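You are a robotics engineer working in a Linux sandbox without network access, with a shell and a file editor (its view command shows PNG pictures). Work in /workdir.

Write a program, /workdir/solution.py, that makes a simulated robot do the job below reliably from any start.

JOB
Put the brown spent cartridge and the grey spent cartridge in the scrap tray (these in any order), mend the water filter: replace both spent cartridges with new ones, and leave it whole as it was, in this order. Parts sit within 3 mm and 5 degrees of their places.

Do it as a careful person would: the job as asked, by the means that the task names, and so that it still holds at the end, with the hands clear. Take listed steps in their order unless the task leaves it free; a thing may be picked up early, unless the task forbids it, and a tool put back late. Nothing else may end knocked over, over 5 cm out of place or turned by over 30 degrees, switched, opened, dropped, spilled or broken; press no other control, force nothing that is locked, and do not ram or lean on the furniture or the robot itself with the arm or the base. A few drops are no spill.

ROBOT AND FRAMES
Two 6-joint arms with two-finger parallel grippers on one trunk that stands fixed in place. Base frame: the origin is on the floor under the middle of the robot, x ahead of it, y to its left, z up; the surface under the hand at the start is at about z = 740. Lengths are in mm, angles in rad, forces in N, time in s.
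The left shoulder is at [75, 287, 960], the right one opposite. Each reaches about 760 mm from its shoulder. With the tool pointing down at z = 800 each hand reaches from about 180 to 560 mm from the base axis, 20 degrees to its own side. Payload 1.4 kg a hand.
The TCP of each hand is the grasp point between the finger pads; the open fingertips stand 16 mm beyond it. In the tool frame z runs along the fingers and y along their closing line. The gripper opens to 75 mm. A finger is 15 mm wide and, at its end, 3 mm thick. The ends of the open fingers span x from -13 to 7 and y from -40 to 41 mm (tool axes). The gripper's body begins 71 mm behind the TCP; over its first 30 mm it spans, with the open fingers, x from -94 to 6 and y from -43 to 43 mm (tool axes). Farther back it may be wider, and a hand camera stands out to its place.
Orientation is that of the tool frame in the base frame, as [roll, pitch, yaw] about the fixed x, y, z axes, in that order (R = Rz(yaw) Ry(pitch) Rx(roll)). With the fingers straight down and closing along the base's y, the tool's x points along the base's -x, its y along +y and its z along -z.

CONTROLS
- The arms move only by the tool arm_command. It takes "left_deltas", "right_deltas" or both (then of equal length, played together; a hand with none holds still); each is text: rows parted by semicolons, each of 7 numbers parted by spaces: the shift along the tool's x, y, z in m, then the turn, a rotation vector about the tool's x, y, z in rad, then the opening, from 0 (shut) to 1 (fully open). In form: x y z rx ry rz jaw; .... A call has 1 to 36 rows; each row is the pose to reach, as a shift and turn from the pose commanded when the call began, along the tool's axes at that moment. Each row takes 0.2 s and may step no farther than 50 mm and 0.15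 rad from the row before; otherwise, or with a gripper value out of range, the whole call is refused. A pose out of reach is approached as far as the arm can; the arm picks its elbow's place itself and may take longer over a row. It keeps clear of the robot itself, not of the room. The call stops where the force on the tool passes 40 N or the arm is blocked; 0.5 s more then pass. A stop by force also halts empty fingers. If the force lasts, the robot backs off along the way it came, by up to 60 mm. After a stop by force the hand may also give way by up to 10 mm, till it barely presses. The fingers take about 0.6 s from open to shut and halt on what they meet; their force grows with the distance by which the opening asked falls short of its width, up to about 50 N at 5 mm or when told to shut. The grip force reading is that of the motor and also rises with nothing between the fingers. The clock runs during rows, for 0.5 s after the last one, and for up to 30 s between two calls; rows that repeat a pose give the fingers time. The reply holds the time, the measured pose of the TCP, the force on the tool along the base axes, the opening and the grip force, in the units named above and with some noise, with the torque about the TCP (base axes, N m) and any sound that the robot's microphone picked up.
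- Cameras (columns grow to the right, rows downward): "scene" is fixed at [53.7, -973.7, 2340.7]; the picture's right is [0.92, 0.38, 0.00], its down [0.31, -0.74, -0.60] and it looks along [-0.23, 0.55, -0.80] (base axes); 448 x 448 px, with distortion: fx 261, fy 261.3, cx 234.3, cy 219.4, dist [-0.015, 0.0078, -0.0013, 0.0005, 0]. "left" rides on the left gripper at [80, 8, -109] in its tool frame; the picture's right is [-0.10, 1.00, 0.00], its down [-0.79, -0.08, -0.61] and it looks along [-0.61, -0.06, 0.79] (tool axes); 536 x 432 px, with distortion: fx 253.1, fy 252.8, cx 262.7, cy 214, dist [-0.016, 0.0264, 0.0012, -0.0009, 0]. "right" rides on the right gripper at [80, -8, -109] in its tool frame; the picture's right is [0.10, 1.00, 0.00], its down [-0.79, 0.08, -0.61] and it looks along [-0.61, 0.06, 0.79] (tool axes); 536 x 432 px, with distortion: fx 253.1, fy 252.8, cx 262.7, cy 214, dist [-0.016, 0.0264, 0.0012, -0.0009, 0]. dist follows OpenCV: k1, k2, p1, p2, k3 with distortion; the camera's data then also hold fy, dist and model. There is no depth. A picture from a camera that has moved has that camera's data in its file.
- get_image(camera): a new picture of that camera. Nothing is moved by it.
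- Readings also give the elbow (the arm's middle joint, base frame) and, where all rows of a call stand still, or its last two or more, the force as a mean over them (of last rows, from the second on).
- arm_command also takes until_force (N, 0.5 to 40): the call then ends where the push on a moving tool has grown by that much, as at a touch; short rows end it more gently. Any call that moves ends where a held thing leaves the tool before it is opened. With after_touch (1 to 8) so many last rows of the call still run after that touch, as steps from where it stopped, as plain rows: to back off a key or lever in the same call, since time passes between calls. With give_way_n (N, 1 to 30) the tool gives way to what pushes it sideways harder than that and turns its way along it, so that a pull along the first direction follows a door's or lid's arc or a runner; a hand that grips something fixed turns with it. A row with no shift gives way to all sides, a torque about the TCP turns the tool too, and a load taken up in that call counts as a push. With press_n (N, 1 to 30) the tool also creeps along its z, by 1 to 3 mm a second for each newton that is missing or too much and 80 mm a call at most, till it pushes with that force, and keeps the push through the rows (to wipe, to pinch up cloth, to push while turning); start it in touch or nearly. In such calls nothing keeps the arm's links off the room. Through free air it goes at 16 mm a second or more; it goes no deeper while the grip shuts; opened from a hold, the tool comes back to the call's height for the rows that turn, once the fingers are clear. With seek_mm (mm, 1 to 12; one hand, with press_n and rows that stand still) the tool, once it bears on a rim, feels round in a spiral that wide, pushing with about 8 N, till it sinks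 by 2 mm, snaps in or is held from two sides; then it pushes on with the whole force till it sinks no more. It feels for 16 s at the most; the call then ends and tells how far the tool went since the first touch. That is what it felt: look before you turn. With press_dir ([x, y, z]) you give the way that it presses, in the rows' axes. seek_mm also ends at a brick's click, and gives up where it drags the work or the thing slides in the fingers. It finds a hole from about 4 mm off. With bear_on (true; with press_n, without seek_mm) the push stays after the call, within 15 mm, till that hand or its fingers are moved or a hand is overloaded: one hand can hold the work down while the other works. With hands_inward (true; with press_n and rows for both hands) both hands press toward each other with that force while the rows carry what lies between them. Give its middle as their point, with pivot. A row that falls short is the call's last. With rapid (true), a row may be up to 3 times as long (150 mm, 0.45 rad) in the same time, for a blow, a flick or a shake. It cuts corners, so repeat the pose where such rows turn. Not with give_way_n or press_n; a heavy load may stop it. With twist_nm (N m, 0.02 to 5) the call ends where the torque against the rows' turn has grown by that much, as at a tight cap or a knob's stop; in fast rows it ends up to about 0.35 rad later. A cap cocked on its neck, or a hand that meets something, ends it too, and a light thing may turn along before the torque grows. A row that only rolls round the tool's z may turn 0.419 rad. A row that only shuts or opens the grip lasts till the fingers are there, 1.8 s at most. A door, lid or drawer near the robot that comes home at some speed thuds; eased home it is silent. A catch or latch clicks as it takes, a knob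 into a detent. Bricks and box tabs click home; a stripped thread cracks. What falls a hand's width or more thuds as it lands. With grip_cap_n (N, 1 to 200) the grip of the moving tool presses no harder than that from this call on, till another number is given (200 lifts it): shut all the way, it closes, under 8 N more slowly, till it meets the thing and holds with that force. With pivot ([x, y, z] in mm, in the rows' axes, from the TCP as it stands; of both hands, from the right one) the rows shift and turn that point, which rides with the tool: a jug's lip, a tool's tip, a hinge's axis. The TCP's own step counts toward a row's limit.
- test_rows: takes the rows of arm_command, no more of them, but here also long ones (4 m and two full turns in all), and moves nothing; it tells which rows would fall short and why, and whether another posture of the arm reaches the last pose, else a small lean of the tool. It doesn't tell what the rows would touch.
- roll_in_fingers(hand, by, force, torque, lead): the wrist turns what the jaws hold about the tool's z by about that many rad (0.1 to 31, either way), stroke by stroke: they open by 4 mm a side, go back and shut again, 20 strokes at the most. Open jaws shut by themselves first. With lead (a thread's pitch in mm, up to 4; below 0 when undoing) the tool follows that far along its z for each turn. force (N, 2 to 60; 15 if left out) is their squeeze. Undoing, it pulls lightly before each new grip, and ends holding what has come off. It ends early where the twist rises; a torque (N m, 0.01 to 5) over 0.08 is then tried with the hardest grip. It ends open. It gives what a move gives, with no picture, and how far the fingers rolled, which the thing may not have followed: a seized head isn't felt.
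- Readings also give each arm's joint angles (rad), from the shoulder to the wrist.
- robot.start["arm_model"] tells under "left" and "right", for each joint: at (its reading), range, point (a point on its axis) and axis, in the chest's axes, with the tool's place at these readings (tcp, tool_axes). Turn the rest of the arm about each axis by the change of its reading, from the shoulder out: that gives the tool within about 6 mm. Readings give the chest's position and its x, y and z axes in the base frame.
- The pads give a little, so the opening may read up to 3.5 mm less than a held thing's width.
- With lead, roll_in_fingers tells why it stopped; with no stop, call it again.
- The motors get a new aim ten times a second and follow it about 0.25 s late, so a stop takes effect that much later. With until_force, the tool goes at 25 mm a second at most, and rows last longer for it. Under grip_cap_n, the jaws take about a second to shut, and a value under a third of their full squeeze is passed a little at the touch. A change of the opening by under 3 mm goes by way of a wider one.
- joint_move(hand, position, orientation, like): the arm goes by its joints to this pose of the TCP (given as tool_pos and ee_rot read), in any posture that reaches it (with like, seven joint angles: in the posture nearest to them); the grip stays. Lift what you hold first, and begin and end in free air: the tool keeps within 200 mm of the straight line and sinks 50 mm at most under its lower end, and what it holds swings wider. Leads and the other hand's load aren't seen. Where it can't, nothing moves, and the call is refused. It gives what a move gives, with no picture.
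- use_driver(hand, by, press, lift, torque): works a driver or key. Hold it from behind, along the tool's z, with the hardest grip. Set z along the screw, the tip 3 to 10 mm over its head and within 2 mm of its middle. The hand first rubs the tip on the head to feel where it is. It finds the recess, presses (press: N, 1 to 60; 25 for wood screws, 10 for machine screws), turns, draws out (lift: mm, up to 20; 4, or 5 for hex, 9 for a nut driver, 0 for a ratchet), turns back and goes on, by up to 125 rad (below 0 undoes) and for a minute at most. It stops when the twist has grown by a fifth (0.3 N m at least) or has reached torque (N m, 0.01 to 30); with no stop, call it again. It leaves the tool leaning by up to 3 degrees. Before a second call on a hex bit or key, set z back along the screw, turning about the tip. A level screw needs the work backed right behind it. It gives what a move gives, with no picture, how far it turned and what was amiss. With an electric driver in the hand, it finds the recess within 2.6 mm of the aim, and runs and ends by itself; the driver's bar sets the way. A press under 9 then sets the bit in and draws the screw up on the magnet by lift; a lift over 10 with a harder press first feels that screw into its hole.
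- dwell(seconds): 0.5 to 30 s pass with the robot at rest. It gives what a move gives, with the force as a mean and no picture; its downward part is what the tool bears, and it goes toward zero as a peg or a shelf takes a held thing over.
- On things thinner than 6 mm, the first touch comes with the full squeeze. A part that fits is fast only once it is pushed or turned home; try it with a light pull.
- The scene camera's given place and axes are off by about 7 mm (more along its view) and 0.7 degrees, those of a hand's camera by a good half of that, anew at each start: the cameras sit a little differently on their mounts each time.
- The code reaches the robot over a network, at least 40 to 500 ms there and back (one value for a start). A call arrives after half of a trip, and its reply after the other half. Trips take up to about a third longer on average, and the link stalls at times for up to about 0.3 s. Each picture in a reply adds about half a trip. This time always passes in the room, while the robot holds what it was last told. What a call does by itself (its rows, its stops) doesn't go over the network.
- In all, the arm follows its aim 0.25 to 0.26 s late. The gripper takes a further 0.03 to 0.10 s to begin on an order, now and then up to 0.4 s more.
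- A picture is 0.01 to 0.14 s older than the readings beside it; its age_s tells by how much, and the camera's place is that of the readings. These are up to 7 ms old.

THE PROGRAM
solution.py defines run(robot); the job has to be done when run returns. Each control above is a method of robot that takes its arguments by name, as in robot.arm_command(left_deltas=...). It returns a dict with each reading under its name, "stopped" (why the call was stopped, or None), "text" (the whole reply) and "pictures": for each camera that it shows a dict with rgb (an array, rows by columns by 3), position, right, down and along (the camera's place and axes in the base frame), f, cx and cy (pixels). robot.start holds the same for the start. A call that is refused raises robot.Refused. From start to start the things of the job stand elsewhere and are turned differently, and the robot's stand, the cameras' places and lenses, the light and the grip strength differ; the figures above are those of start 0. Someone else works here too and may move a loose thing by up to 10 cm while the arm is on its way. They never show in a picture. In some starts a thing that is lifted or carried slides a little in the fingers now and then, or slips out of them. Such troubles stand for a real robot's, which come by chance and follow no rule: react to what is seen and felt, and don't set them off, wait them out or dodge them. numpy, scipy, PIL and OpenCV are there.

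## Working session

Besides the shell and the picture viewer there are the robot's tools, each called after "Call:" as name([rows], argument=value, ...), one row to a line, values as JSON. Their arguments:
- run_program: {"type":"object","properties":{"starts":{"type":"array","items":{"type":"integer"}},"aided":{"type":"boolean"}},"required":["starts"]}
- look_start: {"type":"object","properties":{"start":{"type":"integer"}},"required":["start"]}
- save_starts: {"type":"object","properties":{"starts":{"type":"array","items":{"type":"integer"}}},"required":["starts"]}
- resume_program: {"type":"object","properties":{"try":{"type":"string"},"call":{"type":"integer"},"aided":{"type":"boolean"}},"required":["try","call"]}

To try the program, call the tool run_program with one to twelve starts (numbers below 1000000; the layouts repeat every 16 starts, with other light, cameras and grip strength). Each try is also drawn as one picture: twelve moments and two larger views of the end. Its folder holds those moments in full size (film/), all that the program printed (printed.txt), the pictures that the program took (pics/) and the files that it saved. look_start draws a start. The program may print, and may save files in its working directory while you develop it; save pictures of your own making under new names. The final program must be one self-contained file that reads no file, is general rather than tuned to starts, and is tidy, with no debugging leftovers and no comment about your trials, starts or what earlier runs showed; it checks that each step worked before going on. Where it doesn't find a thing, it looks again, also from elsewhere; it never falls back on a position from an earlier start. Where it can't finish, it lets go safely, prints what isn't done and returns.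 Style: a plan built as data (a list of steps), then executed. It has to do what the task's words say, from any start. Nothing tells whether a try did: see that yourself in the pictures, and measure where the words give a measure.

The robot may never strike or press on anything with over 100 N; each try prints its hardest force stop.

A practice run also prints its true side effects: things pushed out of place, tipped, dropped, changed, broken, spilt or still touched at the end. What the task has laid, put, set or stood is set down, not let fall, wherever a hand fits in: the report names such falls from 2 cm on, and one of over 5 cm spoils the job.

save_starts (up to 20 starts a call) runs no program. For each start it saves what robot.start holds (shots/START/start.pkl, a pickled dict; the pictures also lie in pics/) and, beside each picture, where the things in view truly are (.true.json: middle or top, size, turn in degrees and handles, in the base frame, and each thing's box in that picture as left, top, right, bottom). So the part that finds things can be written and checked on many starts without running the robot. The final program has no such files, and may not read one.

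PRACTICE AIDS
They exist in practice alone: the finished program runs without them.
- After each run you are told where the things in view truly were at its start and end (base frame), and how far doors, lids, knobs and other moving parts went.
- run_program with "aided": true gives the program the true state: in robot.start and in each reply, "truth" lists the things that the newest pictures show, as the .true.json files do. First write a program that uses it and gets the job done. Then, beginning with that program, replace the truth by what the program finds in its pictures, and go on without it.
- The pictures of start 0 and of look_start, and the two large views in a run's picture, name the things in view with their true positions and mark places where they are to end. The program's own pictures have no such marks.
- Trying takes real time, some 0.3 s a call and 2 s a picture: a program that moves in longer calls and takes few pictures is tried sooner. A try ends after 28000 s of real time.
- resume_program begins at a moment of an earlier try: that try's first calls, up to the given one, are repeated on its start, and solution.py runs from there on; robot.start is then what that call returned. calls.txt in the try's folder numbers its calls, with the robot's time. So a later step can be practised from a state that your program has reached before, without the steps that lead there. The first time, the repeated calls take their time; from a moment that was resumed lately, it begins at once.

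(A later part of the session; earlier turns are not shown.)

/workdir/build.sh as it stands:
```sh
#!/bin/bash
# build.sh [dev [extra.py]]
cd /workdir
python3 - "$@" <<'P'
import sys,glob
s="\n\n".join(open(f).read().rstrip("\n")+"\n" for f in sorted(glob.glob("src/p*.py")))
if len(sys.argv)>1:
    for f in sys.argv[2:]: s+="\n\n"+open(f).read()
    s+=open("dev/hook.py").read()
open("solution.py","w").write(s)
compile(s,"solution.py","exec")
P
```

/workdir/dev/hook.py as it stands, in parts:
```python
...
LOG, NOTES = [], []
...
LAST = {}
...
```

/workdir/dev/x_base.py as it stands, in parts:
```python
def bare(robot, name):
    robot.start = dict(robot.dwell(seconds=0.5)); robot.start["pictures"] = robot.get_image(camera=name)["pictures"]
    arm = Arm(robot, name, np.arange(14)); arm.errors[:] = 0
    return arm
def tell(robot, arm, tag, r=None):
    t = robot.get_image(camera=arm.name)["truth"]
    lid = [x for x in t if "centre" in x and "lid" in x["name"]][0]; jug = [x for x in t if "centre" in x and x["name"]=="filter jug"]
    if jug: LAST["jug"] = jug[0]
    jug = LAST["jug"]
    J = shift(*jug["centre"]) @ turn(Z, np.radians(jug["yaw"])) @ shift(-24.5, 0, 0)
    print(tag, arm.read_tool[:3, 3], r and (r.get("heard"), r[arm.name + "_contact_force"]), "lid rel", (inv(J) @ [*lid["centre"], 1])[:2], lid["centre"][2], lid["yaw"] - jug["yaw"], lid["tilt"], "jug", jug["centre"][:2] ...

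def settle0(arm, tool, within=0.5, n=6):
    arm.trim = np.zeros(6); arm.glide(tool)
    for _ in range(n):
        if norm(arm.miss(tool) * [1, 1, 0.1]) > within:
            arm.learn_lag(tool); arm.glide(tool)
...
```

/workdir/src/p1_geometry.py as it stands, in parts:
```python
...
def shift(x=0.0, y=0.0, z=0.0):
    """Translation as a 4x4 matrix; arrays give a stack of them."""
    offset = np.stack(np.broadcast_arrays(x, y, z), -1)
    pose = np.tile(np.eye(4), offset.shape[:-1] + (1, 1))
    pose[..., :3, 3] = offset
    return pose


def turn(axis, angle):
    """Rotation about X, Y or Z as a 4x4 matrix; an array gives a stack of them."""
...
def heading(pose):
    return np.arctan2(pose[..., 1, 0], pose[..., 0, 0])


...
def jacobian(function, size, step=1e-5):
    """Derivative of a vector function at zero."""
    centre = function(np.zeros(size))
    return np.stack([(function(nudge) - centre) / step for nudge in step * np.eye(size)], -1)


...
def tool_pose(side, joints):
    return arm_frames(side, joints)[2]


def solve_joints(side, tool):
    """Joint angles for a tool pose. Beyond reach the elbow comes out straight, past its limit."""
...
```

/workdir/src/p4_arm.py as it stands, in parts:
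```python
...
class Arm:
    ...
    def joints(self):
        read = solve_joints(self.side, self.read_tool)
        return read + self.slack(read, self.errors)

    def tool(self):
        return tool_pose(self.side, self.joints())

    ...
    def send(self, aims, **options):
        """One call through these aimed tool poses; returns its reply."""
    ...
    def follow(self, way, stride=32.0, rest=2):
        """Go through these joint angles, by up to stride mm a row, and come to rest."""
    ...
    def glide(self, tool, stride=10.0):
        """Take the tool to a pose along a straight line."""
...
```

Call:
resume_program(try="013_start21", call=199, aided=true)

```text
start 21: the program ran to its end; ended at 400 s after 37 calls; force stops 0; side effects: wf lid is still touched; picture: runs/019_start21/film.png
truly, at the start (base frame, mm): spent cartridge middle [414.0, -17.0, 828.0], turned -49.0 degrees; scrap tray top [378.0, 223.0, 744.0], turned -45.0 degrees; spent cartridge middle [473.0, -84.0, 828.0], turned -49.0 degrees; filter jug middle [453.0, -57.0, 811.0], turned -49.0 degrees; new cartridge middle [512.0, 116.0, 783.0], turned 103.0 degrees; new cartridge middle [673.0, -160.0, 783.0], turned -29.0 degrees; jug lid middle [437.0, -39.0, 894.0], turned -49.0 degrees; scrap tray middle [378.0, 223.0, 755.0], turned -45.0 degrees; leaflet middle [657.0, 284.0, 873.0], turned -52.0 degrees
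truly, at the end (base frame, mm): spent cartridge middle [405.0, 258.0, 787.0], turned -104.0 degrees; scrap tray top [378.0, 223.0, 744.0], turned -45.0 degrees; spent cartridge middle [346.0, 191.0, 787.0], turned -29.0 degrees; filter jug middle [454.0, -58.0, 811.0], turned -49.0 degrees; new cartridge middle [415.0, -17.0, 828.0], turned -48.0 degrees; new cartridge middle [474.0, -84.0, 828.0], turned -48.0 degrees; jug lid middle [435.0, -37.0, 916.0], turned -50.0 degrees; scrap tray middle [378.0, 223.0, 755.0], turned -45.0 degrees; leaflet middle [657.0, 284.0, 873.0], turned -52.0 degrees
start [439.6 -38.1 920.2] None lid rel [ 0.4 -0.3] 908.0 0.0 1 jug [453.0, -57.0] -49.0
over [435.7 -37.2 929.6] (None, [-1.1, 0.7, -1.9]) lid rel [-2.8 -5.5] 918.0 1.0 4 jug [453.0, -57.0] -49.0
in [438.  -40.  912.5] (None, [1.2, -0.2, 2.2]) lid rel [ 0.7 -4.5] 901.0 1.0 3 jug [453.0, -57.0] -49.0
slide [442.  -38.6 912.9] (None, [-5.8, 3.6, 0.8]) lid rel [ 1.9 -1.6] 902.0 0.0 5 jug [453.0, -57.0] -49.0
slide [443.8 -38.3 916.6] (None, [-8.3, 4.2, 2.2]) lid rel [ 1.2 -0.9] 905.0 0.0 6 jug [454.0, -58.0] -49.0
flat [441.8 -38.7 911.4] (None, [-2.7, 3.3, 4.5]) lid rel [-0.2 -1. ] 900.0 0.0 4 jug [454.0, -58.0] -49.0
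more [440.  -39.6 910. ] (None, [0.6, 0.2, 7.5]) lid rel [-0.2 -1. ] 899.0 0.0 2 jug [454.0, -58.0] -49.0
centre [439.  -39.4 910.8] (None, [-0.1, 0.5, 3.6]) lid rel [-0.2 -1. ] 900.0 1.0 1 jug [454.0, -58.0] -49.0
up [438.9 -38.  929.3] (None, [-1.7, 1.2, -1.9]) lid rel [-1.6 -1.1] 917.0 1.0 1 jug [454.0, -58.0] -49.0
over [435.5 -35.9 927.8] (None, [-2.7, 1.8, -2.5]) lid rel [-5.7 -4.2] 916.0 -1.0 5 jug [454.0, -58.0] -49.0
in [438.2 -38.6 913.5] (None, [0.8, -0.4, 0.8]) lid rel [-2.2 -3.3] 902.0 -1.0 5 jug [454.0, -58.0] -49.0
slide [442.1 -37.6 915.8] (None, [-6.4, 3.1, 0.1]) lid rel [-0.2 -1. ] 905.0 -2.0 6 jug [454.0, -58.0] -49.0
slide [444.3 -36.6 918.8] (None, [-6.9, 4.0, 2.0]) lid rel [-0.3  0.4] 908.0 -3.0 7 jug [454.0, -58.0] -49.0
flat [442.9 -36.6 913. ] (None, [-0.7, 1.2, 6.2]) lid rel [-1.  -0.4] 902.0 -2.0 4 jug [454.0, -58.0] -49.0
more [441.1 -36.6 911.3] (None, [-2.1, 1.3, 7.3]) lid rel [-1.  -0.4] 901.0 -2.0 0 jug [454.0, -58.0] -49.0
centre [439.6 -37.8 912. ] (None, [1.2, -0.4, 4.6]) lid rel [-1.  -0.4] 901.0 -2.0 0 jug [454.0, -58.0] -49.0
up [438.6 -35.7 928.4] (None, [-1.1, 0.6, -1.4]) lid rel [-3.8 -0.6] 916.0 -1.0 1 jug [454.0, -58.0] -49.0
```

```bash
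cd /workdir; cat > dev/x_lid.py <<'E'
def run(robot):
    arm = bare(robot, "left"); T = shift(z=-14) @ arm.tool()
    L = shift(*T[:3, 3]) @ turn(Z, np.radians(-49)) @ shift(0, 0, -22)
    tell(robot, arm, "start")
    for dx, dy, dyaw in ((0, 0, 1.5), (-2, 2, -1.5), (2, 2, 0)):
        E = shift(dx, dy) @ turn(Z, np.radians(dyaw))
        def at(x, y, z, tip=0): return L @ E @ shift(x, y, z) @ turn(Y, 0.04 * tip) @ turn(X, -0.07 * tip) @ inv(L) @ T
        arm.glide(at(0, 0, 18)); arm.glide(at(0, 0, -8), 4); tell(robot, arm, f"on {dx} {dy} {dyaw}", LOG[-1][2])
        for r0, r1 in ((2, 7), (7, 10), (10, 12)):
            a = np.linspace(0, 2 * np.pi, 36); r = np.linspace(r0, r1, 36)
            rep = arm.send(list(at(r * np.cos(a), r * np.sin(a), -8))); tell(robot, arm, f" circle {r1}", rep)
        arm.glide(at(0, 0, -8)); arm.glide(at(0, 0, 30)); tell(robot, arm, " up", LOG[-1][2])
E
./build.sh dev dev/x_base.py dev/x_lid.py
```

```text
(no output)
```

Call:
resume_program(try="013_start21", call=199, aided=true)

```text
start 21: the program ran to its end; ended at 447 s after 39 calls; force stops 0; side effects: wf lid is still touched; picture: runs/020_start21/film.png
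truly, at the start (base frame, mm): spent cartridge middle [414.0, -17.0, 828.0], turned -49.0 degrees; scrap tray top [378.0, 223.0, 744.0], turned -45.0 degrees; spent cartridge middle [473.0, -84.0, 828.0], turned -49.0 degrees; filter jug middle [453.0, -57.0, 811.0], turned -49.0 degrees; new cartridge middle [512.0, 116.0, 783.0], turned 103.0 degrees; new cartridge middle [673.0, -160.0, 783.0], turned -29.0 degrees; jug lid middle [437.0, -39.0, 894.0], turned -49.0 degrees; scrap tray middle [378.0, 223.0, 755.0], turned -45.0 degrees; leaflet middle [657.0, 284.0, 873.0], turned -52.0 degrees
truly, at the end (base frame, mm): spent cartridge middle [405.0, 258.0, 787.0], turned -104.0 degrees; scrap tray top [378.0, 223.0, 744.0], turned -45.0 degrees; spent cartridge middle [346.0, 191.0, 787.0], turned -29.0 degrees; filter jug middle [453.0, -58.0, 811.0], turned -49.0 degrees; new cartridge middle [414.0, -17.0, 828.0], turned -48.0 degrees; new cartridge middle [474.0, -84.0, 828.0], turned -48.0 degrees; jug lid middle [437.0, -41.0, 922.0], turned -49.0 degrees; scrap tray middle [378.0, 223.0, 755.0], turned -45.0 degrees; leaflet middle [657.0, 284.0, 873.0], turned -52.0 degrees
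start [439.6 -38.1 920.2] None lid rel [ 0.4 -0.3] 908.0 0.0 1 jug [453.0, -57.0] -49.0
on 0 0 1.5 [438.7 -38.9 912.7] (None, [2.2, -1.6, 3.6]) lid rel [ 0.5 -1.7] 901.0 2.0 0 jug [453.0, -57.0] -49.0
 circle 7 [439.5 -42.  912.3] (None, [-3.6, 4.4, 2.2]) lid rel [ 2.7 -2.2] 901.0 2.0 0 jug [453.0, -58.0] -49.0
 circle 10 [440.7 -45.2 912.2] (None, [-4.1, 3.5, 0.7]) lid rel [ 5.7 -4.9] 901.0 1.0 0 jug [453.0, -58.0] -49.0
 circle 12 [442.3 -48.1 912.1] (None, [-0.9, -0.5, 2.0]) lid rel [ 8.6 -6.1] 900.0 1.0 0 jug [453.0, -58.0] -49.0
 up [435.5 -39.  933.5] (None, [-0.6, 0.3, -1.8]) lid rel [-2.  -6.1] 922.0 1.0 1 jug [453.0, -58.0] -49.0
on -2 2 -1.5 [439.4 -38.5 912. ] (None, [4.4, -2.7, 5.1]) lid rel [-0.2 -1. ] 901.0 -1.0 0 jug [453.0, -58.0] -49.0
 circle 7 [441.3 -41.6 911.8] (None, [-1.9, 2.8, 2.3]) lid rel [ 3.2 -0.1] 901.0 -1.0 0 jug [453.0, -58.0] -49.0
 circle 10 [446.8 -46.5 912.6] (None, [-3.1, 2.8, 0.6]) lid rel [10.4 -1. ] 901.0 -1.0 1 jug [453.0, -58.0] -49.0
 circle 12 [447.6 -45.3 911.8] (None, [-3.3, 2.4, 1.3]) lid rel [10.9  1.2] 900.0 -1.0 1 jug [453.0, -58.0] -49.0
 up [437.1 -34.7 931.9] (None, [0.3, -0.2, -1.1]) lid rel [-4.5 -1.3] 920.0 -1.0 1 jug [453.0, -58.0] -49.0
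on 2 2 0 [441.  -41.3 911.8] (None, [5.2, -5.0, 5.2]) lid rel [ 2.6 -0.8] 900.0 0.0 0 jug [453.0, -58.0] -49.0
 circle 7 [448.2 -48.3 910.5] (None, [-1.9, 1.8, 0.0]) lid rel [12.5 -0.1] 899.0 0.0 1 jug [453.0, -58.0] -49.0
 circle 10 [450.6 -50.1 910.5] (None, [-2.6, 2.2, -0.3]) lid rel [16.  -0.6] 899.0 0.0 1 jug [453.0, -58.0] -49.0
 circle 12 [452.3 -51.8 910.7] (None, [-6.3, 4.2, -1.5]) lid rel [18.9 -0.4] 899.0 0.0 1 jug [453.0, -58.0] -49.0
 up [440.6 -39.3 934.4] (None, [-1.0, 1.1, -1.7]) lid rel [ 1.2 -0.9] 922.0 0.0 1 jug [453.0, -58.0] -49.0
```

```bash
cd /workdir; cat >> dev/x_base.py <<'E'
STIFF = np.array([80, 80, 80, 10, 10, 10.0]) * 1000
def pushed(arm, tool, force):
    q = solve_joints(arm.side, tool)
    Jv = jacobian(lambda d: tool_pose(arm.side, q + d)[:3, 3], 6)
    return tool_pose(arm.side, q + Jv.T @ force / STIFF)
E
cat > dev/x_lid.py <<'E'
def run(robot):
    arm = bare(robot, "left"); T = shift(z=-14) @ arm.tool()
    L = shift(*T[:3, 3]) @ turn(Z, np.radians(-49)) @ shift(0, 0, -22)
    tell(robot, arm, "start")
    for dx, dy, dyaw in ((0, 0, 1.2), (-2, 2, -1.2), (2, 2, 0)):
        E = shift(dx, dy) @ turn(Z, np.radians(dyaw))
        def at(z, yaw=0): return L @ E @ shift(0, 0, z) @ turn(Z, yaw) @ inv(L) @ T
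        arm.glide(at(18)); arm.glide(at(4), 4)
        rep = arm.send([pushed(arm, at(4), np.array([0, 0, -f])) for f in np.linspace(1, 10, 10)]); tell(robot, arm, f"on {dx} {dy} {dyaw}", rep)
        for r0, r1 in ((1, 3), (3, 4.5), (4.5, 5.5)):
            A = np.linspace(0, 2 * np.pi, 36); R = np.linspace(r0, r1, 36)
            rep = arm.send([pushed(arm, at(4, 0.011 * r * np.sin(4 * a)), np.array([r * np.cos(a), r * np.sin(a), -10])) for a, r in zip(A, R)]); tell(robot, arm, f" circle {r1}", rep)
            if rep.get("heard"): break
        arm.glide(at(0)); arm.glide(at(40)); tell(robot, arm, " up", LOG[-1][2])
E
./build.sh dev dev/x_base.py dev/x_lid.py
```

```text
(no output)
```

Call:
resume_program(try="013_start21", call=199, aided=true)

```text
start 21: the program ran to its end; ended at 456 s after 42 calls; force stops 0; side effects: wf lid is still touched; picture: runs/021_start21/film.png
truly, at the start (base frame, mm): spent cartridge middle [414.0, -17.0, 828.0], turned -49.0 degrees; scrap tray top [378.0, 223.0, 744.0], turned -45.0 degrees; spent cartridge middle [473.0, -84.0, 828.0], turned -49.0 degrees; filter jug middle [453.0, -57.0, 811.0], turned -49.0 degrees; new cartridge middle [512.0, 116.0, 783.0], turned 103.0 degrees; new cartridge middle [673.0, -160.0, 783.0], turned -29.0 degrees; jug lid middle [437.0, -39.0, 894.0], turned -49.0 degrees; scrap tray middle [378.0, 223.0, 755.0], turned -45.0 degrees; leaflet middle [657.0, 284.0, 873.0], turned -52.0 degrees
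truly, at the end (base frame, mm): spent cartridge middle [405.0, 258.0, 787.0], turned -104.0 degrees; scrap tray top [378.0, 223.0, 744.0], turned -45.0 degrees; spent cartridge middle [346.0, 191.0, 787.0], turned -29.0 degrees; filter jug middle [452.0, -55.0, 811.0], turned -48.0 degrees; new cartridge middle [413.0, -15.0, 828.0], turned -48.0 degrees; new cartridge middle [473.0, -81.0, 828.0], turned -48.0 degrees; jug lid middle [437.0, -39.0, 930.0], turned -49.0 degrees; scrap tray middle [378.0, 223.0, 755.0], turned -45.0 degrees; leaflet middle [657.0, 284.0, 873.0], turned -52.0 degrees
start [439.6 -38.1 920.2] None lid rel [ 0.4 -0.3] 908.0 0.0 1 jug [453.0, -57.0] -49.0
on 0 0 1.2 [436.4 -37.7 910.9] (None, [-4.8, 4.5, 6.7]) lid rel [-0.9 -1.8] 901.0 2.0 0 jug [453.0, -57.0] -49.0
 circle 3 [439.1 -37.1 910.6] (None, [-5.8, 5.1, 7.8]) lid rel [-0.9 -1.8] 900.0 2.0 0 jug [453.0, -58.0] -49.0
 circle 4.5 [440.  -37.9 910.5] (None, [0.1, -0.7, 9.3]) lid rel [-0.1 -2.4] 900.0 1.0 1 jug [453.0, -58.0] -49.0
 circle 5.5 [441.3 -34.8 905.4] (None, [-3.9, 1.7, 7.3]) lid rel [0.4 0.2] 895.0 0.0 0 jug [453.0, -56.0] -48.0
 up [439.  -37.6 943.4] (None, [-0.1, 1.3, -2.0]) lid rel [ 0.5 -1.3] 931.0 0.0 0 jug [453.0, -56.0] -48.0
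on -2 2 -1.2 [436.9 -37.3 910.6] (None, [0.7, -0.4, 9.5]) lid rel [-0.8 -2.7] 900.0 -2.0 0 jug [453.0, -56.0] -48.0
 circle 3 [438.8 -36.1 910.6] (None, [-3.1, 0.2, 7.0]) lid rel [-0.2 -2. ] 900.0 -2.0 0 jug [453.0, -56.0] -48.0
 circle 4.5 [437.7 -35.9 910.6] (None, [-6.1, 1.8, 7.1]) lid rel [-1.5 -3.5] 900.0 -3.0 0 jug [453.0, -56.0] -48.0
 circle 5.5 [441.9 -32.8 904.6] ('snap', [0.6, -3.4, 9.0]) lid rel [-0.3  0.4] 894.0 0.0 0 jug [453.0, -55.0] -49.0
 up [436.5 -34.7 940.9] ('pop', [0.1, -0.7, -2.2]) lid rel [-3.1 -1.2] 929.0 0.0 0 jug [453.0, -55.0] -49.0
on 2 2 0 [439.3 -37.1 910.6] (None, [-7.3, 6.4, 4.9]) lid rel [ 1.9 -1.6] 900.0 0.0 0 jug [453.0, -55.0] -49.0
 circle 3 [440.8 -38.2 910.7] (None, [-1.2, -0.9, 9.1]) lid rel [ 2.8 -3.6] 900.0 0.0 1 jug [453.0, -55.0] -49.0
 circle 4.5 [441.3 -43.9 910.5] (None, [-0.8, -1.9, 8.8]) lid rel [ 8.1 -8.2] 900.0 0.0 2 jug [453.0, -55.0] -49.0
 circle 5.5 [444.1 -36.9 907.8] (None, [-3.3, 0.9, 7.4]) lid rel [4.7 0.4] 897.0 -1.0 2 jug [452.0, -55.0] -48.0
 up [439.7 -37.7 942.8] (None, [0.4, 0.1, -3.1]) lid rel [ 2.6 -0.4] 930.0 -1.0 1 jug [452.0, -55.0] -48.0
```

```bash
cd /workdir; cat > dev/x_lid.py <<'E'
def truth(robot, arm):
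    t = robot.get_image(camera=arm.name)["truth"]
    lid = [x for x in t if "centre" in x and "lid" in x["name"]][0]; jug = [x for x in t if "centre" in x and x["name"]=="filter jug"][0]
    J = shift(*jug["centre"]) @ turn(Z, np.radians(jug["yaw"])) @ shift(-24.5, 0, 0)
    p = (inv(J) @ [*lid["centre"], 1])[:2]
    return f"({p[0]:.0f},{p[1]:.0f},{lid['centre'][2]-894:.0f}|{lid['yaw']-jug['yaw']:.0f},{lid['tilt']})", J
def run(robot):
    arm = bare(robot, "left"); T = shift(z=-14) @ arm.tool()
    L = shift(*T[:3, 3]) @ turn(Z, np.radians(-49)) @ shift(0, 0, -22)
    rnd = np.random.default_rng(1)
    for trial in range(10):
        dx, dy, dyaw = rnd.uniform(-1, 1, 3) * [2, 2, 1]
        E = shift(dx, dy) @ turn(Z, np.radians(dyaw))
        def at(z, yaw=0): return L @ E @ shift(0, 0, z) @ turn(Z, yaw) @ inv(L) @ T
        settle0(arm, at(18), 1, 3); arm.glide(at(2), 4)
        A0 = arm.aimed_tool; c = A0[:3, 3]
        out = f"{dx:.1f} {dy:.1f} {dyaw:.1f}: " + truth(robot, arm)[0]
        for r in (0, 3, 3.5, 4, 4.5, 5):
            aims = [pushed(arm, shift(*c) @ turn(Z, 0.011 * r * np.sin(3 * a)) @ shift(*-c) @ A0, np.array([r * np.cos(a), r * np.sin(a), -4.5])) for a in np.linspace(0, 2.5 * np.pi, 30 if r else 3)]
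            arm.send([pushed(arm, A0, np.array([0, 0, -4.5]))] + aims)
            h = LOG[-1][2].get("heard"); out += " c" + truth(robot, arm)[0]
            arm.send([pushed(arm, A0, np.array([0, 0, -f])) for f in (4, 4, 7, 10, 13, 16, 16, 16, 16, 12, 8, 4)])
            if h or LOG[-1][2].get("heard"): out += f" {h} {LOG[-1][2].get('heard')}"; break
        arm.glide(at(0)); arm.glide(at(40)); J = truth(robot, arm)[1]; print(out, J[:2, 3])
E
./build.sh dev dev/x_base.py dev/x_lid.py
```

```text
(no output)
```

Call:
resume_program(try="013_start21", call=199, aided=true)

```text
start 21: the program ran to its end; ended at 837 s after 210 calls; force stops 0; side effects: wf lid is still touched; picture: runs/022_start21/film.png
truly, at the start (base frame, mm): spent cartridge middle [414.0, -17.0, 828.0], turned -49.0 degrees; scrap tray top [378.0, 223.0, 744.0], turned -45.0 degrees; spent cartridge middle [473.0, -84.0, 828.0], turned -49.0 degrees; filter jug middle [453.0, -57.0, 811.0], turned -49.0 degrees; new cartridge middle [512.0, 116.0, 783.0], turned 103.0 degrees; new cartridge middle [673.0, -160.0, 783.0], turned -29.0 degrees; jug lid middle [437.0, -39.0, 894.0], turned -49.0 degrees; scrap tray middle [378.0, 223.0, 755.0], turned -45.0 degrees; leaflet middle [657.0, 284.0, 873.0], turned -52.0 degrees
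truly, at the end (base frame, mm): spent cartridge middle [405.0, 258.0, 787.0], turned -104.0 degrees; scrap tray top [378.0, 223.0, 744.0], turned -45.0 degrees; spent cartridge middle [346.0, 191.0, 787.0], turned -29.0 degrees; filter jug middle [449.0, -55.0, 811.0], turned -47.0 degrees; new cartridge middle [409.0, -16.0, 828.0], turned -47.0 degrees; new cartridge middle [470.0, -82.0, 828.0], turned -47.0 degrees; jug lid middle [433.0, -39.0, 932.0], turned -48.0 degrees; scrap tray middle [378.0, 223.0, 755.0], turned -45.0 degrees; leaflet middle [657.0, 284.0, 873.0], turned -52.0 degrees
0.0 1.8 -0.7: (1,-1,8|0,1) c(0,-0,7|0,1) c(0,-0,1|0,0) None snap [436.9 -38.5]
1.8 -0.8 -0.2: (3,-2,8|0,1) c(3,-1,7|0,0) c(4,5,6|0,1) c(3,-0,6|0,0) c(5,0,3|0,2) c(5,0,4|0,2) c(5,1,3|0,2) [436.9 -38.5]
1.3 -0.4 0.1: (3,-0,7|1,2) c(3,-1,4|1,2) c(2,-0,4|0,2) c(3,-0,4|0,2) c(2,1,3|0,2) c(3,0,3|-1,2) c(6,0,3|0,2) [435.6 -39.8]
-1.9 1.0 0.1: (0,2,9|-1,1) c(-0,1,8|-1,1) c(-1,11,6|-1,2) c(-0,1,6|-1,1) c(-1,0,1|-1,0) None snap [435.6 -39.8]
-0.7 1.2 -0.4: (-0,2,6|-1,1) c(-0,2,6|-1,1) c(-0,0,5|0,2) c(-1,-0,1|0,0) None snap [435.9 -38.5]
-0.2 -1.5 -0.2: (2,-2,9|0,1) c(1,-2,7|0,1) c(-0,-1,6|-1,0) c(-0,0,1|0,0) None snap [435.9 -38.5]
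-1.2 -1.0 0.5: (1,-1,9|1,1) c(1,-2,7|1,1) c(-1,-0,6|1,1) c(-0,0,1|0,0) None snap [435.9 -38.5]
-0.9 -0.1 1.0: (3,-1,10|1,0) c(1,-1,7|1,1) c(8,1,4|0,2) c(5,1,4|0,2) c(3,0,4|-1,2) c(-1,0,1|-1,0) None snap [435.6 -37.8]
1.8 0.9 0.1: (4,-0,7|-1,1) c(4,-0,7|-1,1) c(7,10,6|-1,2) c(7,0,5|0,1) c(7,0,3|0,2) c(7,0,3|0,2) c(10,-0,3|0,2) [434.9 -36.5]
-0.9 -1.4 0.9: (3,-2,8|1,1) c(2,-2,8|1,1) c(7,1,4|0,1) c(6,0,4|0,2) c(5,-0,3|0,2) c(5,0,3|0,2) c(6,-1,3|-1,2) [432.3 -37.1]
```

```bash
cd /workdir; python3 - <<'E'
s=open('dev/x_lid.py').read()
open('dev/x_base.py','a').write(s[:s.index('def run(robot)')])
E
cat > dev/x_lid.py <<'E'
def run(robot):
    arm = bare(robot, "left"); T = shift(z=-14) @ arm.tool()
    L = shift(*T[:3, 3]) @ turn(Z, np.radians(-49)) @ shift(0, 0, -22)
    for dx, dy, dyaw, fz in ((2, 0, 0, 4.5), (2, 0, 0, 8)):
        E = shift(dx, dy) @ turn(Z, np.radians(dyaw))
        def at(z, yaw=0): return L @ E @ shift(0, 0, z) @ turn(Z, yaw) @ inv(L) @ T
        settle0(arm, at(18), 1, 3); arm.glide(at(2), 4)
        A0 = arm.aimed_tool; c = A0[:3, 3]
        for f in ((0, 0, -fz), (0, 0, -14), (0, 0, -fz), (-2, 0, -fz), (-3, 0, -fz), (-4, 0, -fz), (-5, 0, -fz), (-6, 0, -fz), (-7, 0, -fz), (-5, 0, -14), (0, 0, -14)):
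            r = arm.send([pushed(arm, A0, L[:3, :3] @ f * w + (1 - w) * np.array([0, 0, -8])) for w in (0.5, 1, 1, 1, 1)])
            print(f, truth(robot, arm)[0], (inv(L) @ arm.tool())[:3, 3], L[:3, :3].T @ r["left_mean force"], np.round(1000 * (solve_joints(1, arm.aimed_tool) - arm.joints())), r.get("heard"))
        arm.glide(at(0)); arm.glide(at(40)); J = truth(robot, arm)[1]; print(J[:2, 3])
E
./build.sh dev dev/x_base.py dev/x_lid.py
```

```text
(no output)
```

Call:
resume_program(try="013_start21", call=199, aided=true)

```text
start 21: the program ran to its end; ended at 374 s after 25 calls; force stops 0; side effects: wf lid is still touched; picture: runs/023_start21/film.png
truly, at the start (base frame, mm): spent cartridge middle [414.0, -17.0, 828.0], turned -49.0 degrees; scrap tray top [378.0, 223.0, 744.0], turned -45.0 degrees; spent cartridge middle [473.0, -84.0, 828.0], turned -49.0 degrees; filter jug middle [453.0, -57.0, 811.0], turned -49.0 degrees; new cartridge middle [512.0, 116.0, 783.0], turned 103.0 degrees; new cartridge middle [673.0, -160.0, 783.0], turned -29.0 degrees; jug lid middle [437.0, -39.0, 894.0], turned -49.0 degrees; scrap tray middle [378.0, 223.0, 755.0], turned -45.0 degrees; leaflet middle [657.0, 284.0, 873.0], turned -52.0 degrees
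truly, at the end (base frame, mm): spent cartridge middle [405.0, 258.0, 787.0], turned -104.0 degrees; scrap tray top [378.0, 223.0, 744.0], turned -45.0 degrees; spent cartridge middle [346.0, 191.0, 787.0], turned -29.0 degrees; filter jug middle [453.0, -57.0, 811.0], turned -49.0 degrees; new cartridge middle [414.0, -17.0, 828.0], turned -48.0 degrees; new cartridge middle [474.0, -84.0, 828.0], turned -48.0 degrees; jug lid middle [436.0, -38.0, 894.0], turned -48.0 degrees; scrap tray middle [378.0, 223.0, 755.0], turned -45.0 degrees; leaflet middle [657.0, 284.0, 873.0], turned -52.0 degrees
(0, 0, -4.5) (1,-1,7|1,1) [ 0.4 -1.2 27.7] [-4.9 -0.1  1.8] [ 1. 33. 25. 17.  0.  5.] None
(0, 0, -14) (0,-0,3|1,2) [-1.4  0.1 22.9] [-1.3 -0.2 11. ] [-2. 85. 57. 86. -0.  2.] None
(0, 0, -4.5) (-0,0,3|1,2) [-0.5 -0.3 24.5] [2.2 0.2 3.5] [-1. 33. 14. 25.  2.  3.] None
(-2, 0, -4.5) (-1,-0,3|1,2) [-2.  -0.3 23.8] [5.  0.6 4.4] [ 1. 36. 15. 71.  4.  3.] None
(-3, 0, -4.5) (-1,-0,3|1,2) [-2.2  0.2 23.5] [-0.6 -0.1  2. ] [ 1. 35. 19. 92.  6.  4.] None
(-4, 0, -4.5) (-1,-0,2|1,1) [-3.   0.4 23.1] [1.1 0.2 2.4] [  1.  32.  29. 105.   8.   2.] None
(-5, 0, -4.5) (-1,-0,2|1,1) [-3.8  0.4 22.6] [5.8 1.1 4. ] [  2.  33.  31. 127.   9.   3.] None
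(-6, 0, -4.5) (-1,-0,2|1,1) [-4.2  0.2 22.1] [8.6 1.4 4.6] [  4.  36.  29. 154.   9.   2.] None
(-7, 0, -4.5) (-1,-0,2|1,1) [-4.6  0.8 22. ] [3.6 0.4 2.1] [  3.  33.  38. 170.  14.   0.] None
(-5, 0, -14) (-1,-0,1|1,1) [-5.2 -0.6 19.5] [ 5.5  1.2 12.3] [  4.  87.  67. 192.   7.   0.] None
Refused: row 1 steps farther than a row can; nothing moved
```

```bash
cd /workdir; cat > dev/x_lid.py <<'E'
def run(robot):
    arm = bare(robot, "left"); T = shift(z=-14) @ arm.tool()
    L = shift(*T[:3, 3]) @ turn(Z, np.radians(-49)) @ shift(0, 0, -22)
    rnd = np.random.default_rng(1)
    for trial in range(10):
        dx, dy, dyaw = rnd.uniform(-1, 1, 3) * [2, 2, 1]
        E = shift(dx, dy) @ turn(Z, np.radians(dyaw))
        def at(z, yaw=0): return L @ E @ shift(0, 0, z) @ turn(Z, yaw) @ inv(L) @ T
        settle0(arm, at(18), 1, 3); arm.glide(at(2), 4)
        A0 = arm.aimed_tool; c = A0[:3, 3]
        out = f"{dx:.1f} {dy:.1f} {dyaw:.1f}: " + truth(robot, arm)[0]
        arm.send([A0] * 3, grip_cap_n=2)
        for r in (0, 2, 2.5, 3, 3.5):
            aims = [pushed(arm, A0, np.array([r * np.cos(a), r * np.sin(a), -2.5])) for a in np.linspace(0, 2.5 * np.pi, 30 if r else 3)]
            arm.send([pushed(arm, A0, np.array([0, 0, -2.5]))] + aims + [pushed(arm, A0, np.array([0, 0, -2.5]))])
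            s = truth(robot, arm)[0]; out += " c" + s
            if int(s.split("|")[0].split(",")[2]) <= 1: break
        out += f" w{arm.opening} g{LOG[-2][2]['left_grasp_force']}"
        arm.send([arm.aimed_tool] * 3, grip_cap_n=200)
        arm.send([pushed(arm, A0, np.array([0, 0, -f])) for f in (4, 4, 7, 10, 13, 16, 16, 16, 16, 12, 8, 4)])
        out += f" {LOG[-1][2].get('heard')}"
        arm.glide(at(0)); arm.glide(at(40)); J = truth(robot, arm)[1]; print(out, J[:2, 3])
E
./build.sh dev dev/x_base.py dev/x_lid.py
```

```text
(no output)
```

Call:
resume_program(try="013_start21", call=199, aided=true)

```text
start 21: the program ran to its end; ended at 807 s after 209 calls; force stops 0; side effects: wf lid is still touched; picture: runs/024_start21/film.png
truly, at the start (base frame, mm): spent cartridge middle [414.0, -17.0, 828.0], turned -49.0 degrees; scrap tray top [378.0, 223.0, 744.0], turned -45.0 degrees; spent cartridge middle [473.0, -84.0, 828.0], turned -49.0 degrees; filter jug middle [453.0, -57.0, 811.0], turned -49.0 degrees; new cartridge middle [512.0, 116.0, 783.0], turned 103.0 degrees; new cartridge middle [673.0, -160.0, 783.0], turned -29.0 degrees; jug lid middle [437.0, -39.0, 894.0], turned -49.0 degrees; scrap tray middle [378.0, 223.0, 755.0], turned -45.0 degrees; leaflet middle [657.0, 284.0, 873.0], turned -52.0 degrees
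truly, at the end (base frame, mm): spent cartridge middle [405.0, 258.0, 787.0], turned -104.0 degrees; scrap tray top [378.0, 223.0, 744.0], turned -45.0 degrees; spent cartridge middle [346.0, 191.0, 787.0], turned -29.0 degrees; filter jug middle [453.0, -57.0, 811.0], turned -49.0 degrees; new cartridge middle [414.0, -16.0, 828.0], turned -48.0 degrees; new cartridge middle [473.0, -84.0, 828.0], turned -48.0 degrees; jug lid middle [437.0, -38.0, 935.0], turned -48.0 degrees; scrap tray middle [378.0, 223.0, 755.0], turned -45.0 degrees; leaflet middle [657.0, 284.0, 873.0], turned -52.0 degrees
0.0 1.8 -0.7: (1,-1,8|0,1) c(1,-1,7|0,1) c(1,0,6|0,1) c(0,3,6|0,2) c(-0,10,5|0,2) c(-0,11,5|0,3) w17.2 g54.4 None [436.9 -38.5]
1.8 -0.8 -0.2: (3,-1,7|0,1) c(3,-1,7|0,1) c(5,-3,7|0,0) c(6,-2,6|1,0) c(11,-0,4|1,2) c(11,-0,5|1,1) w17.2 g54.4 None [436.9 -38.5]
1.3 -0.4 0.1: (2,-3,8|0,1) c(2,-3,8|0,1) c(-0,-1,7|1,1) c(0,1,7|1,1) c(6,0,4|0,2) c(5,0,4|1,2) w17.2 g54.0 None [436.9 -38.5]
-1.9 1.0 0.1: (-2,-0,8|0,1) c(-2,-0,8|0,1) c(-7,3,7|1,0) c(4,1,3|0,2) c(-0,0,2|0,1) c(-0,0,2|0,1) w17.2 g54.2 snap [436.9 -38.5]
-0.7 1.2 -0.4: (1,0,7|0,1) c(1,0,7|0,1) c(3,3,6|0,1) c(6,6,7|0,2) c(6,11,7|0,3) c(6,12,6|1,2) w17.2 g54.5 None [436.9 -38.5]
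-0.2 -1.5 -0.2: (1,-3,7|0,0) c(1,-3,7|0,0) c(-1,-2,6|0,0) c(-0,-2,6|1,1) c(0,-0,1|0,0) w17.2 g53.7 snap [436.9 -38.5]
-1.2 -1.0 0.5: (1,-2,8|0,0) c(1,-2,7|1,0) c(-0,-2,6|1,0) c(-0,-1,6|1,0) c(1,5,6|2,1) c(3,11,6|2,2) w17.2 g53.9 None [436.9 -38.5]
-0.9 -0.1 1.0: (0,-0,9|1,0) c(-1,-0,7|1,0) c(-0,-1,6|1,0) c(-0,-2,6|1,1) c(1,5,6|2,1) c(2,8,6|3,2) w17.2 g54.0 None [436.9 -38.5]
1.8 0.9 0.1: (4,-1,7|0,0) c(5,-1,6|0,0) c(10,-0,4|0,2) c(10,0,4|0,2) c(10,0,4|0,1) c(12,1,3|0,2) w17.2 g53.9 None [436.9 -38.5]
-0.9 -1.4 0.9: (-1,-3,7|1,0) c(-1,-4,7|1,0) c(-0,-1,7|1,1) c(-0,-4,7|1,1) c(1,3,6|2,1) c(1,10,6|2,2) w17.2 g54.2 None [436.9 -38.5]
```

```bash
cd /workdir; cat >> dev/x_base.py <<'E'
def pushed(arm, tool, force, point=(0, 0, 0)):
    q = solve_joints(arm.side, tool)
    Jv = jacobian(lambda d: (tool_pose(arm.side, q + d) @ np.r_[point, 1])[:3], 6)
    return tool_pose(arm.side, q + Jv.T @ force / STIFF)
E
cat > dev/x_lid.py <<'E'
def run(robot):
    arm = bare(robot, "left"); T = shift(z=-14) @ arm.tool()
    L = shift(*T[:3, 3]) @ turn(Z, np.radians(-49)) @ shift(0, 0, -22)
    rnd = np.random.default_rng(1)
    for trial in range(12):
        dx, dy, dyaw = rnd.uniform(-1, 1, 3) * [1.5, 1.5, 1]
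        sx, sy = [(1, 1), (-1, 1), (1, -1), (-1, -1)][trial % 4]
        E = shift(dx, dy) @ turn(Z, np.radians(dyaw))
        def at(x, y, z, p, r, yaw=0): return L @ E @ shift(sx * x, sy * y, z) @ turn(Z, yaw) @ turn(Y, sx * p) @ turn(X, -sy * r) @ inv(L) @ T
        def go(tool, f, pt=(0, 0), wiggle=0):
            point = (inv(T) @ L @ [sx * pt[0] + 10, sy * pt[1], 0, 1])[:3]; c = tool[:3, 3]
            way = [pushed(arm, shift(*c) @ turn(Z, w * wiggle) @ shift(*-c) @ tool, L[:3, :3] @ (np.array(f) * [sx, sy, 1]), point) for w in ((0, 1, -1, 1, -1, 0) if wiggle else (0,))]
            arm.follow(solve_joints(arm.side, np.repeat(way, 2, axis=0)), stride=12)
            h = LOG[-1][2].get("heard")
            return " " + truth(robot, arm)[0] + (h or "")
        settle0(arm, at(-5, -4, 20, 0.05, 0.07), 1.5, 3)
        out = f"{sx:2} {sy:2} {dyaw:4.1f}:"
        out += go(at(-5, -4, 7, 0.05, 0.07), (0, 0, -3), (90, 45))
        out += go(at(-5, 0, 7, 0.05, 0.07), (0, 3.5, -3), (90, 45))
        out += go(at(-5, 0, 5, 0.05, 0), (0, 3, -5), (90, 0))
        out += go(at(0, 0, 5, 0.05, 0), (6, 0, -5), (90, 0))
        out += go(at(0, 0, 0, 0, 0), (6, 0, -8), (0, 0), 0.04)
        if "snap" not in out: out += go(at(0, 0, 0, 0, 0), (0, 0, -16))
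        arm.glide(at(0, 0, 0, 0, 0)); arm.glide(at(0, 0, 40, 0, 0)); J = truth(robot, arm)[1]; print(out, J[:2, 3])
        D = shift(*J[:2, 3]) @ turn(Z, heading(J) - heading(L)) @ shift(*-LAST.get("J", np.array([436.9, -38.5]))); LAST["J"] = J[:2, 3]; L, T = D @ L, D @ T
E
./build.sh dev dev/x_base.py dev/x_lid.py
```

```text
(no output)
```

Call:
resume_program(try="013_start21", call=199, aided=true)

```text
start 21: the program ran to its end; ended at 598 s after 192 calls; force stops 0; side effects: wf lid is still touched; picture: runs/025_start21/film.png
truly, at the start (base frame, mm): spent cartridge middle [414.0, -17.0, 828.0], turned -49.0 degrees; scrap tray top [378.0, 223.0, 744.0], turned -45.0 degrees; spent cartridge middle [473.0, -84.0, 828.0], turned -49.0 degrees; filter jug middle [453.0, -57.0, 811.0], turned -49.0 degrees; new cartridge middle [512.0, 116.0, 783.0], turned 103.0 degrees; new cartridge middle [673.0, -160.0, 783.0], turned -29.0 degrees; jug lid middle [437.0, -39.0, 894.0], turned -49.0 degrees; scrap tray middle [378.0, 223.0, 755.0], turned -45.0 degrees; leaflet middle [657.0, 284.0, 873.0], turned -52.0 degrees
truly, at the end (base frame, mm): spent cartridge middle [405.0, 258.0, 787.0], turned -104.0 degrees; scrap tray top [378.0, 223.0, 744.0], turned -45.0 degrees; spent cartridge middle [346.0, 191.0, 787.0], turned -29.0 degrees; filter jug middle [455.0, -57.0, 811.0], turned -49.0 degrees; new cartridge middle [415.0, -17.0, 828.0], turned -49.0 degrees; new cartridge middle [474.0, -84.0, 828.0], turned -49.0 degrees; jug lid middle [438.0, -39.0, 933.0], turned -49.0 degrees; scrap tray middle [378.0, 223.0, 755.0], turned -45.0 degrees; leaflet middle [657.0, 284.0, 873.0], turned -52.0 degrees
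 1  1 -0.7: (-6,-4,10|0,5) (-6,1,8|0,4) (-5,1,5|0,3) (1,-1,3|0,2) (-1,-0,0|0,0)snap [437.9 -39.5]
-1  1 -0.2: (5,-7,7|0,4) (5,-3,7|0,4) (4,-2,8|1,2) (0,-0,8|2,2) (-2,0,6|1,1) (-2,0,6|1,1) [437.9 -39.5]
 1 -1  0.1: (-5,2,9|1,5) (-4,-1,8|0,5) (-4,-1,6|0,3) (0,-0,5|0,3) (-0,0,0|0,0)snap [438.9 -39.5]
-1 -1  0.1: (0,4,8|0,5) (0,3,8|0,5) (0,-0,4|0,2) (-1,-0,4|0,2) (-1,-0,1|0,0) (-1,-0,0|0,0)snap [438.9 -39.5]
 1  1 -0.4: (-10,-7,10|0,6) (-8,-7,9|0,6) (-9,1,5|0,3) (1,0,2|0,1) (-0,0,0|0,0)snap [438.9 -39.5]
-1  1 -0.2: (3,-8,7|0,5) (3,-4,6|0,4) (3,-2,7|0,2) (0,-0,8|2,2) (-5,3,7|-1,1) (-5,3,7|-1,1) [438.9 -39.5]
 1 -1  0.5: (-7,1,9|1,5) (-6,-1,9|0,5) (-7,-1,5|0,3) (-2,-0,5|0,3) (1,0,1|0,1) (0,-0,0|0,0)snap [438.9 -39.5]
-1 -1  1.0: (1,3,7|1,5) (1,-1,6|1,4) (2,-0,4|0,2) (-1,-0,4|0,2) (-1,-0,0|0,0)snap [438.9 -39.5]
 1  1  0.1: (-8,-7,10|0,6) (-8,-7,9|0,6) (-8,1,5|0,3) (0,-0,2|0,1) (-0,0,0|0,0)snap [438.9 -39.5]
-1  1  0.9: (2,-7,8|1,5) (2,2,7|0,4) (2,1,5|0,3) (-2,0,5|0,3) (0,-0,0|0,0)snap [438.9 -38.5]
 1 -1  0.2: (-5,1,9|0,5) (-6,-1,8|0,4) (-6,-1,5|0,3) (1,-1,4|0,2) (-0,0,0|0,0)snap [438.9 -38.5]
-1 -1  0.8: (2,3,8|1,5) (2,-0,7|1,4) (2,1,5|1,3) (-2,-1,5|1,3) (-1,-0,1|0,0) (-0,-1,0|0,0)snap [438.9 -38.5]
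```

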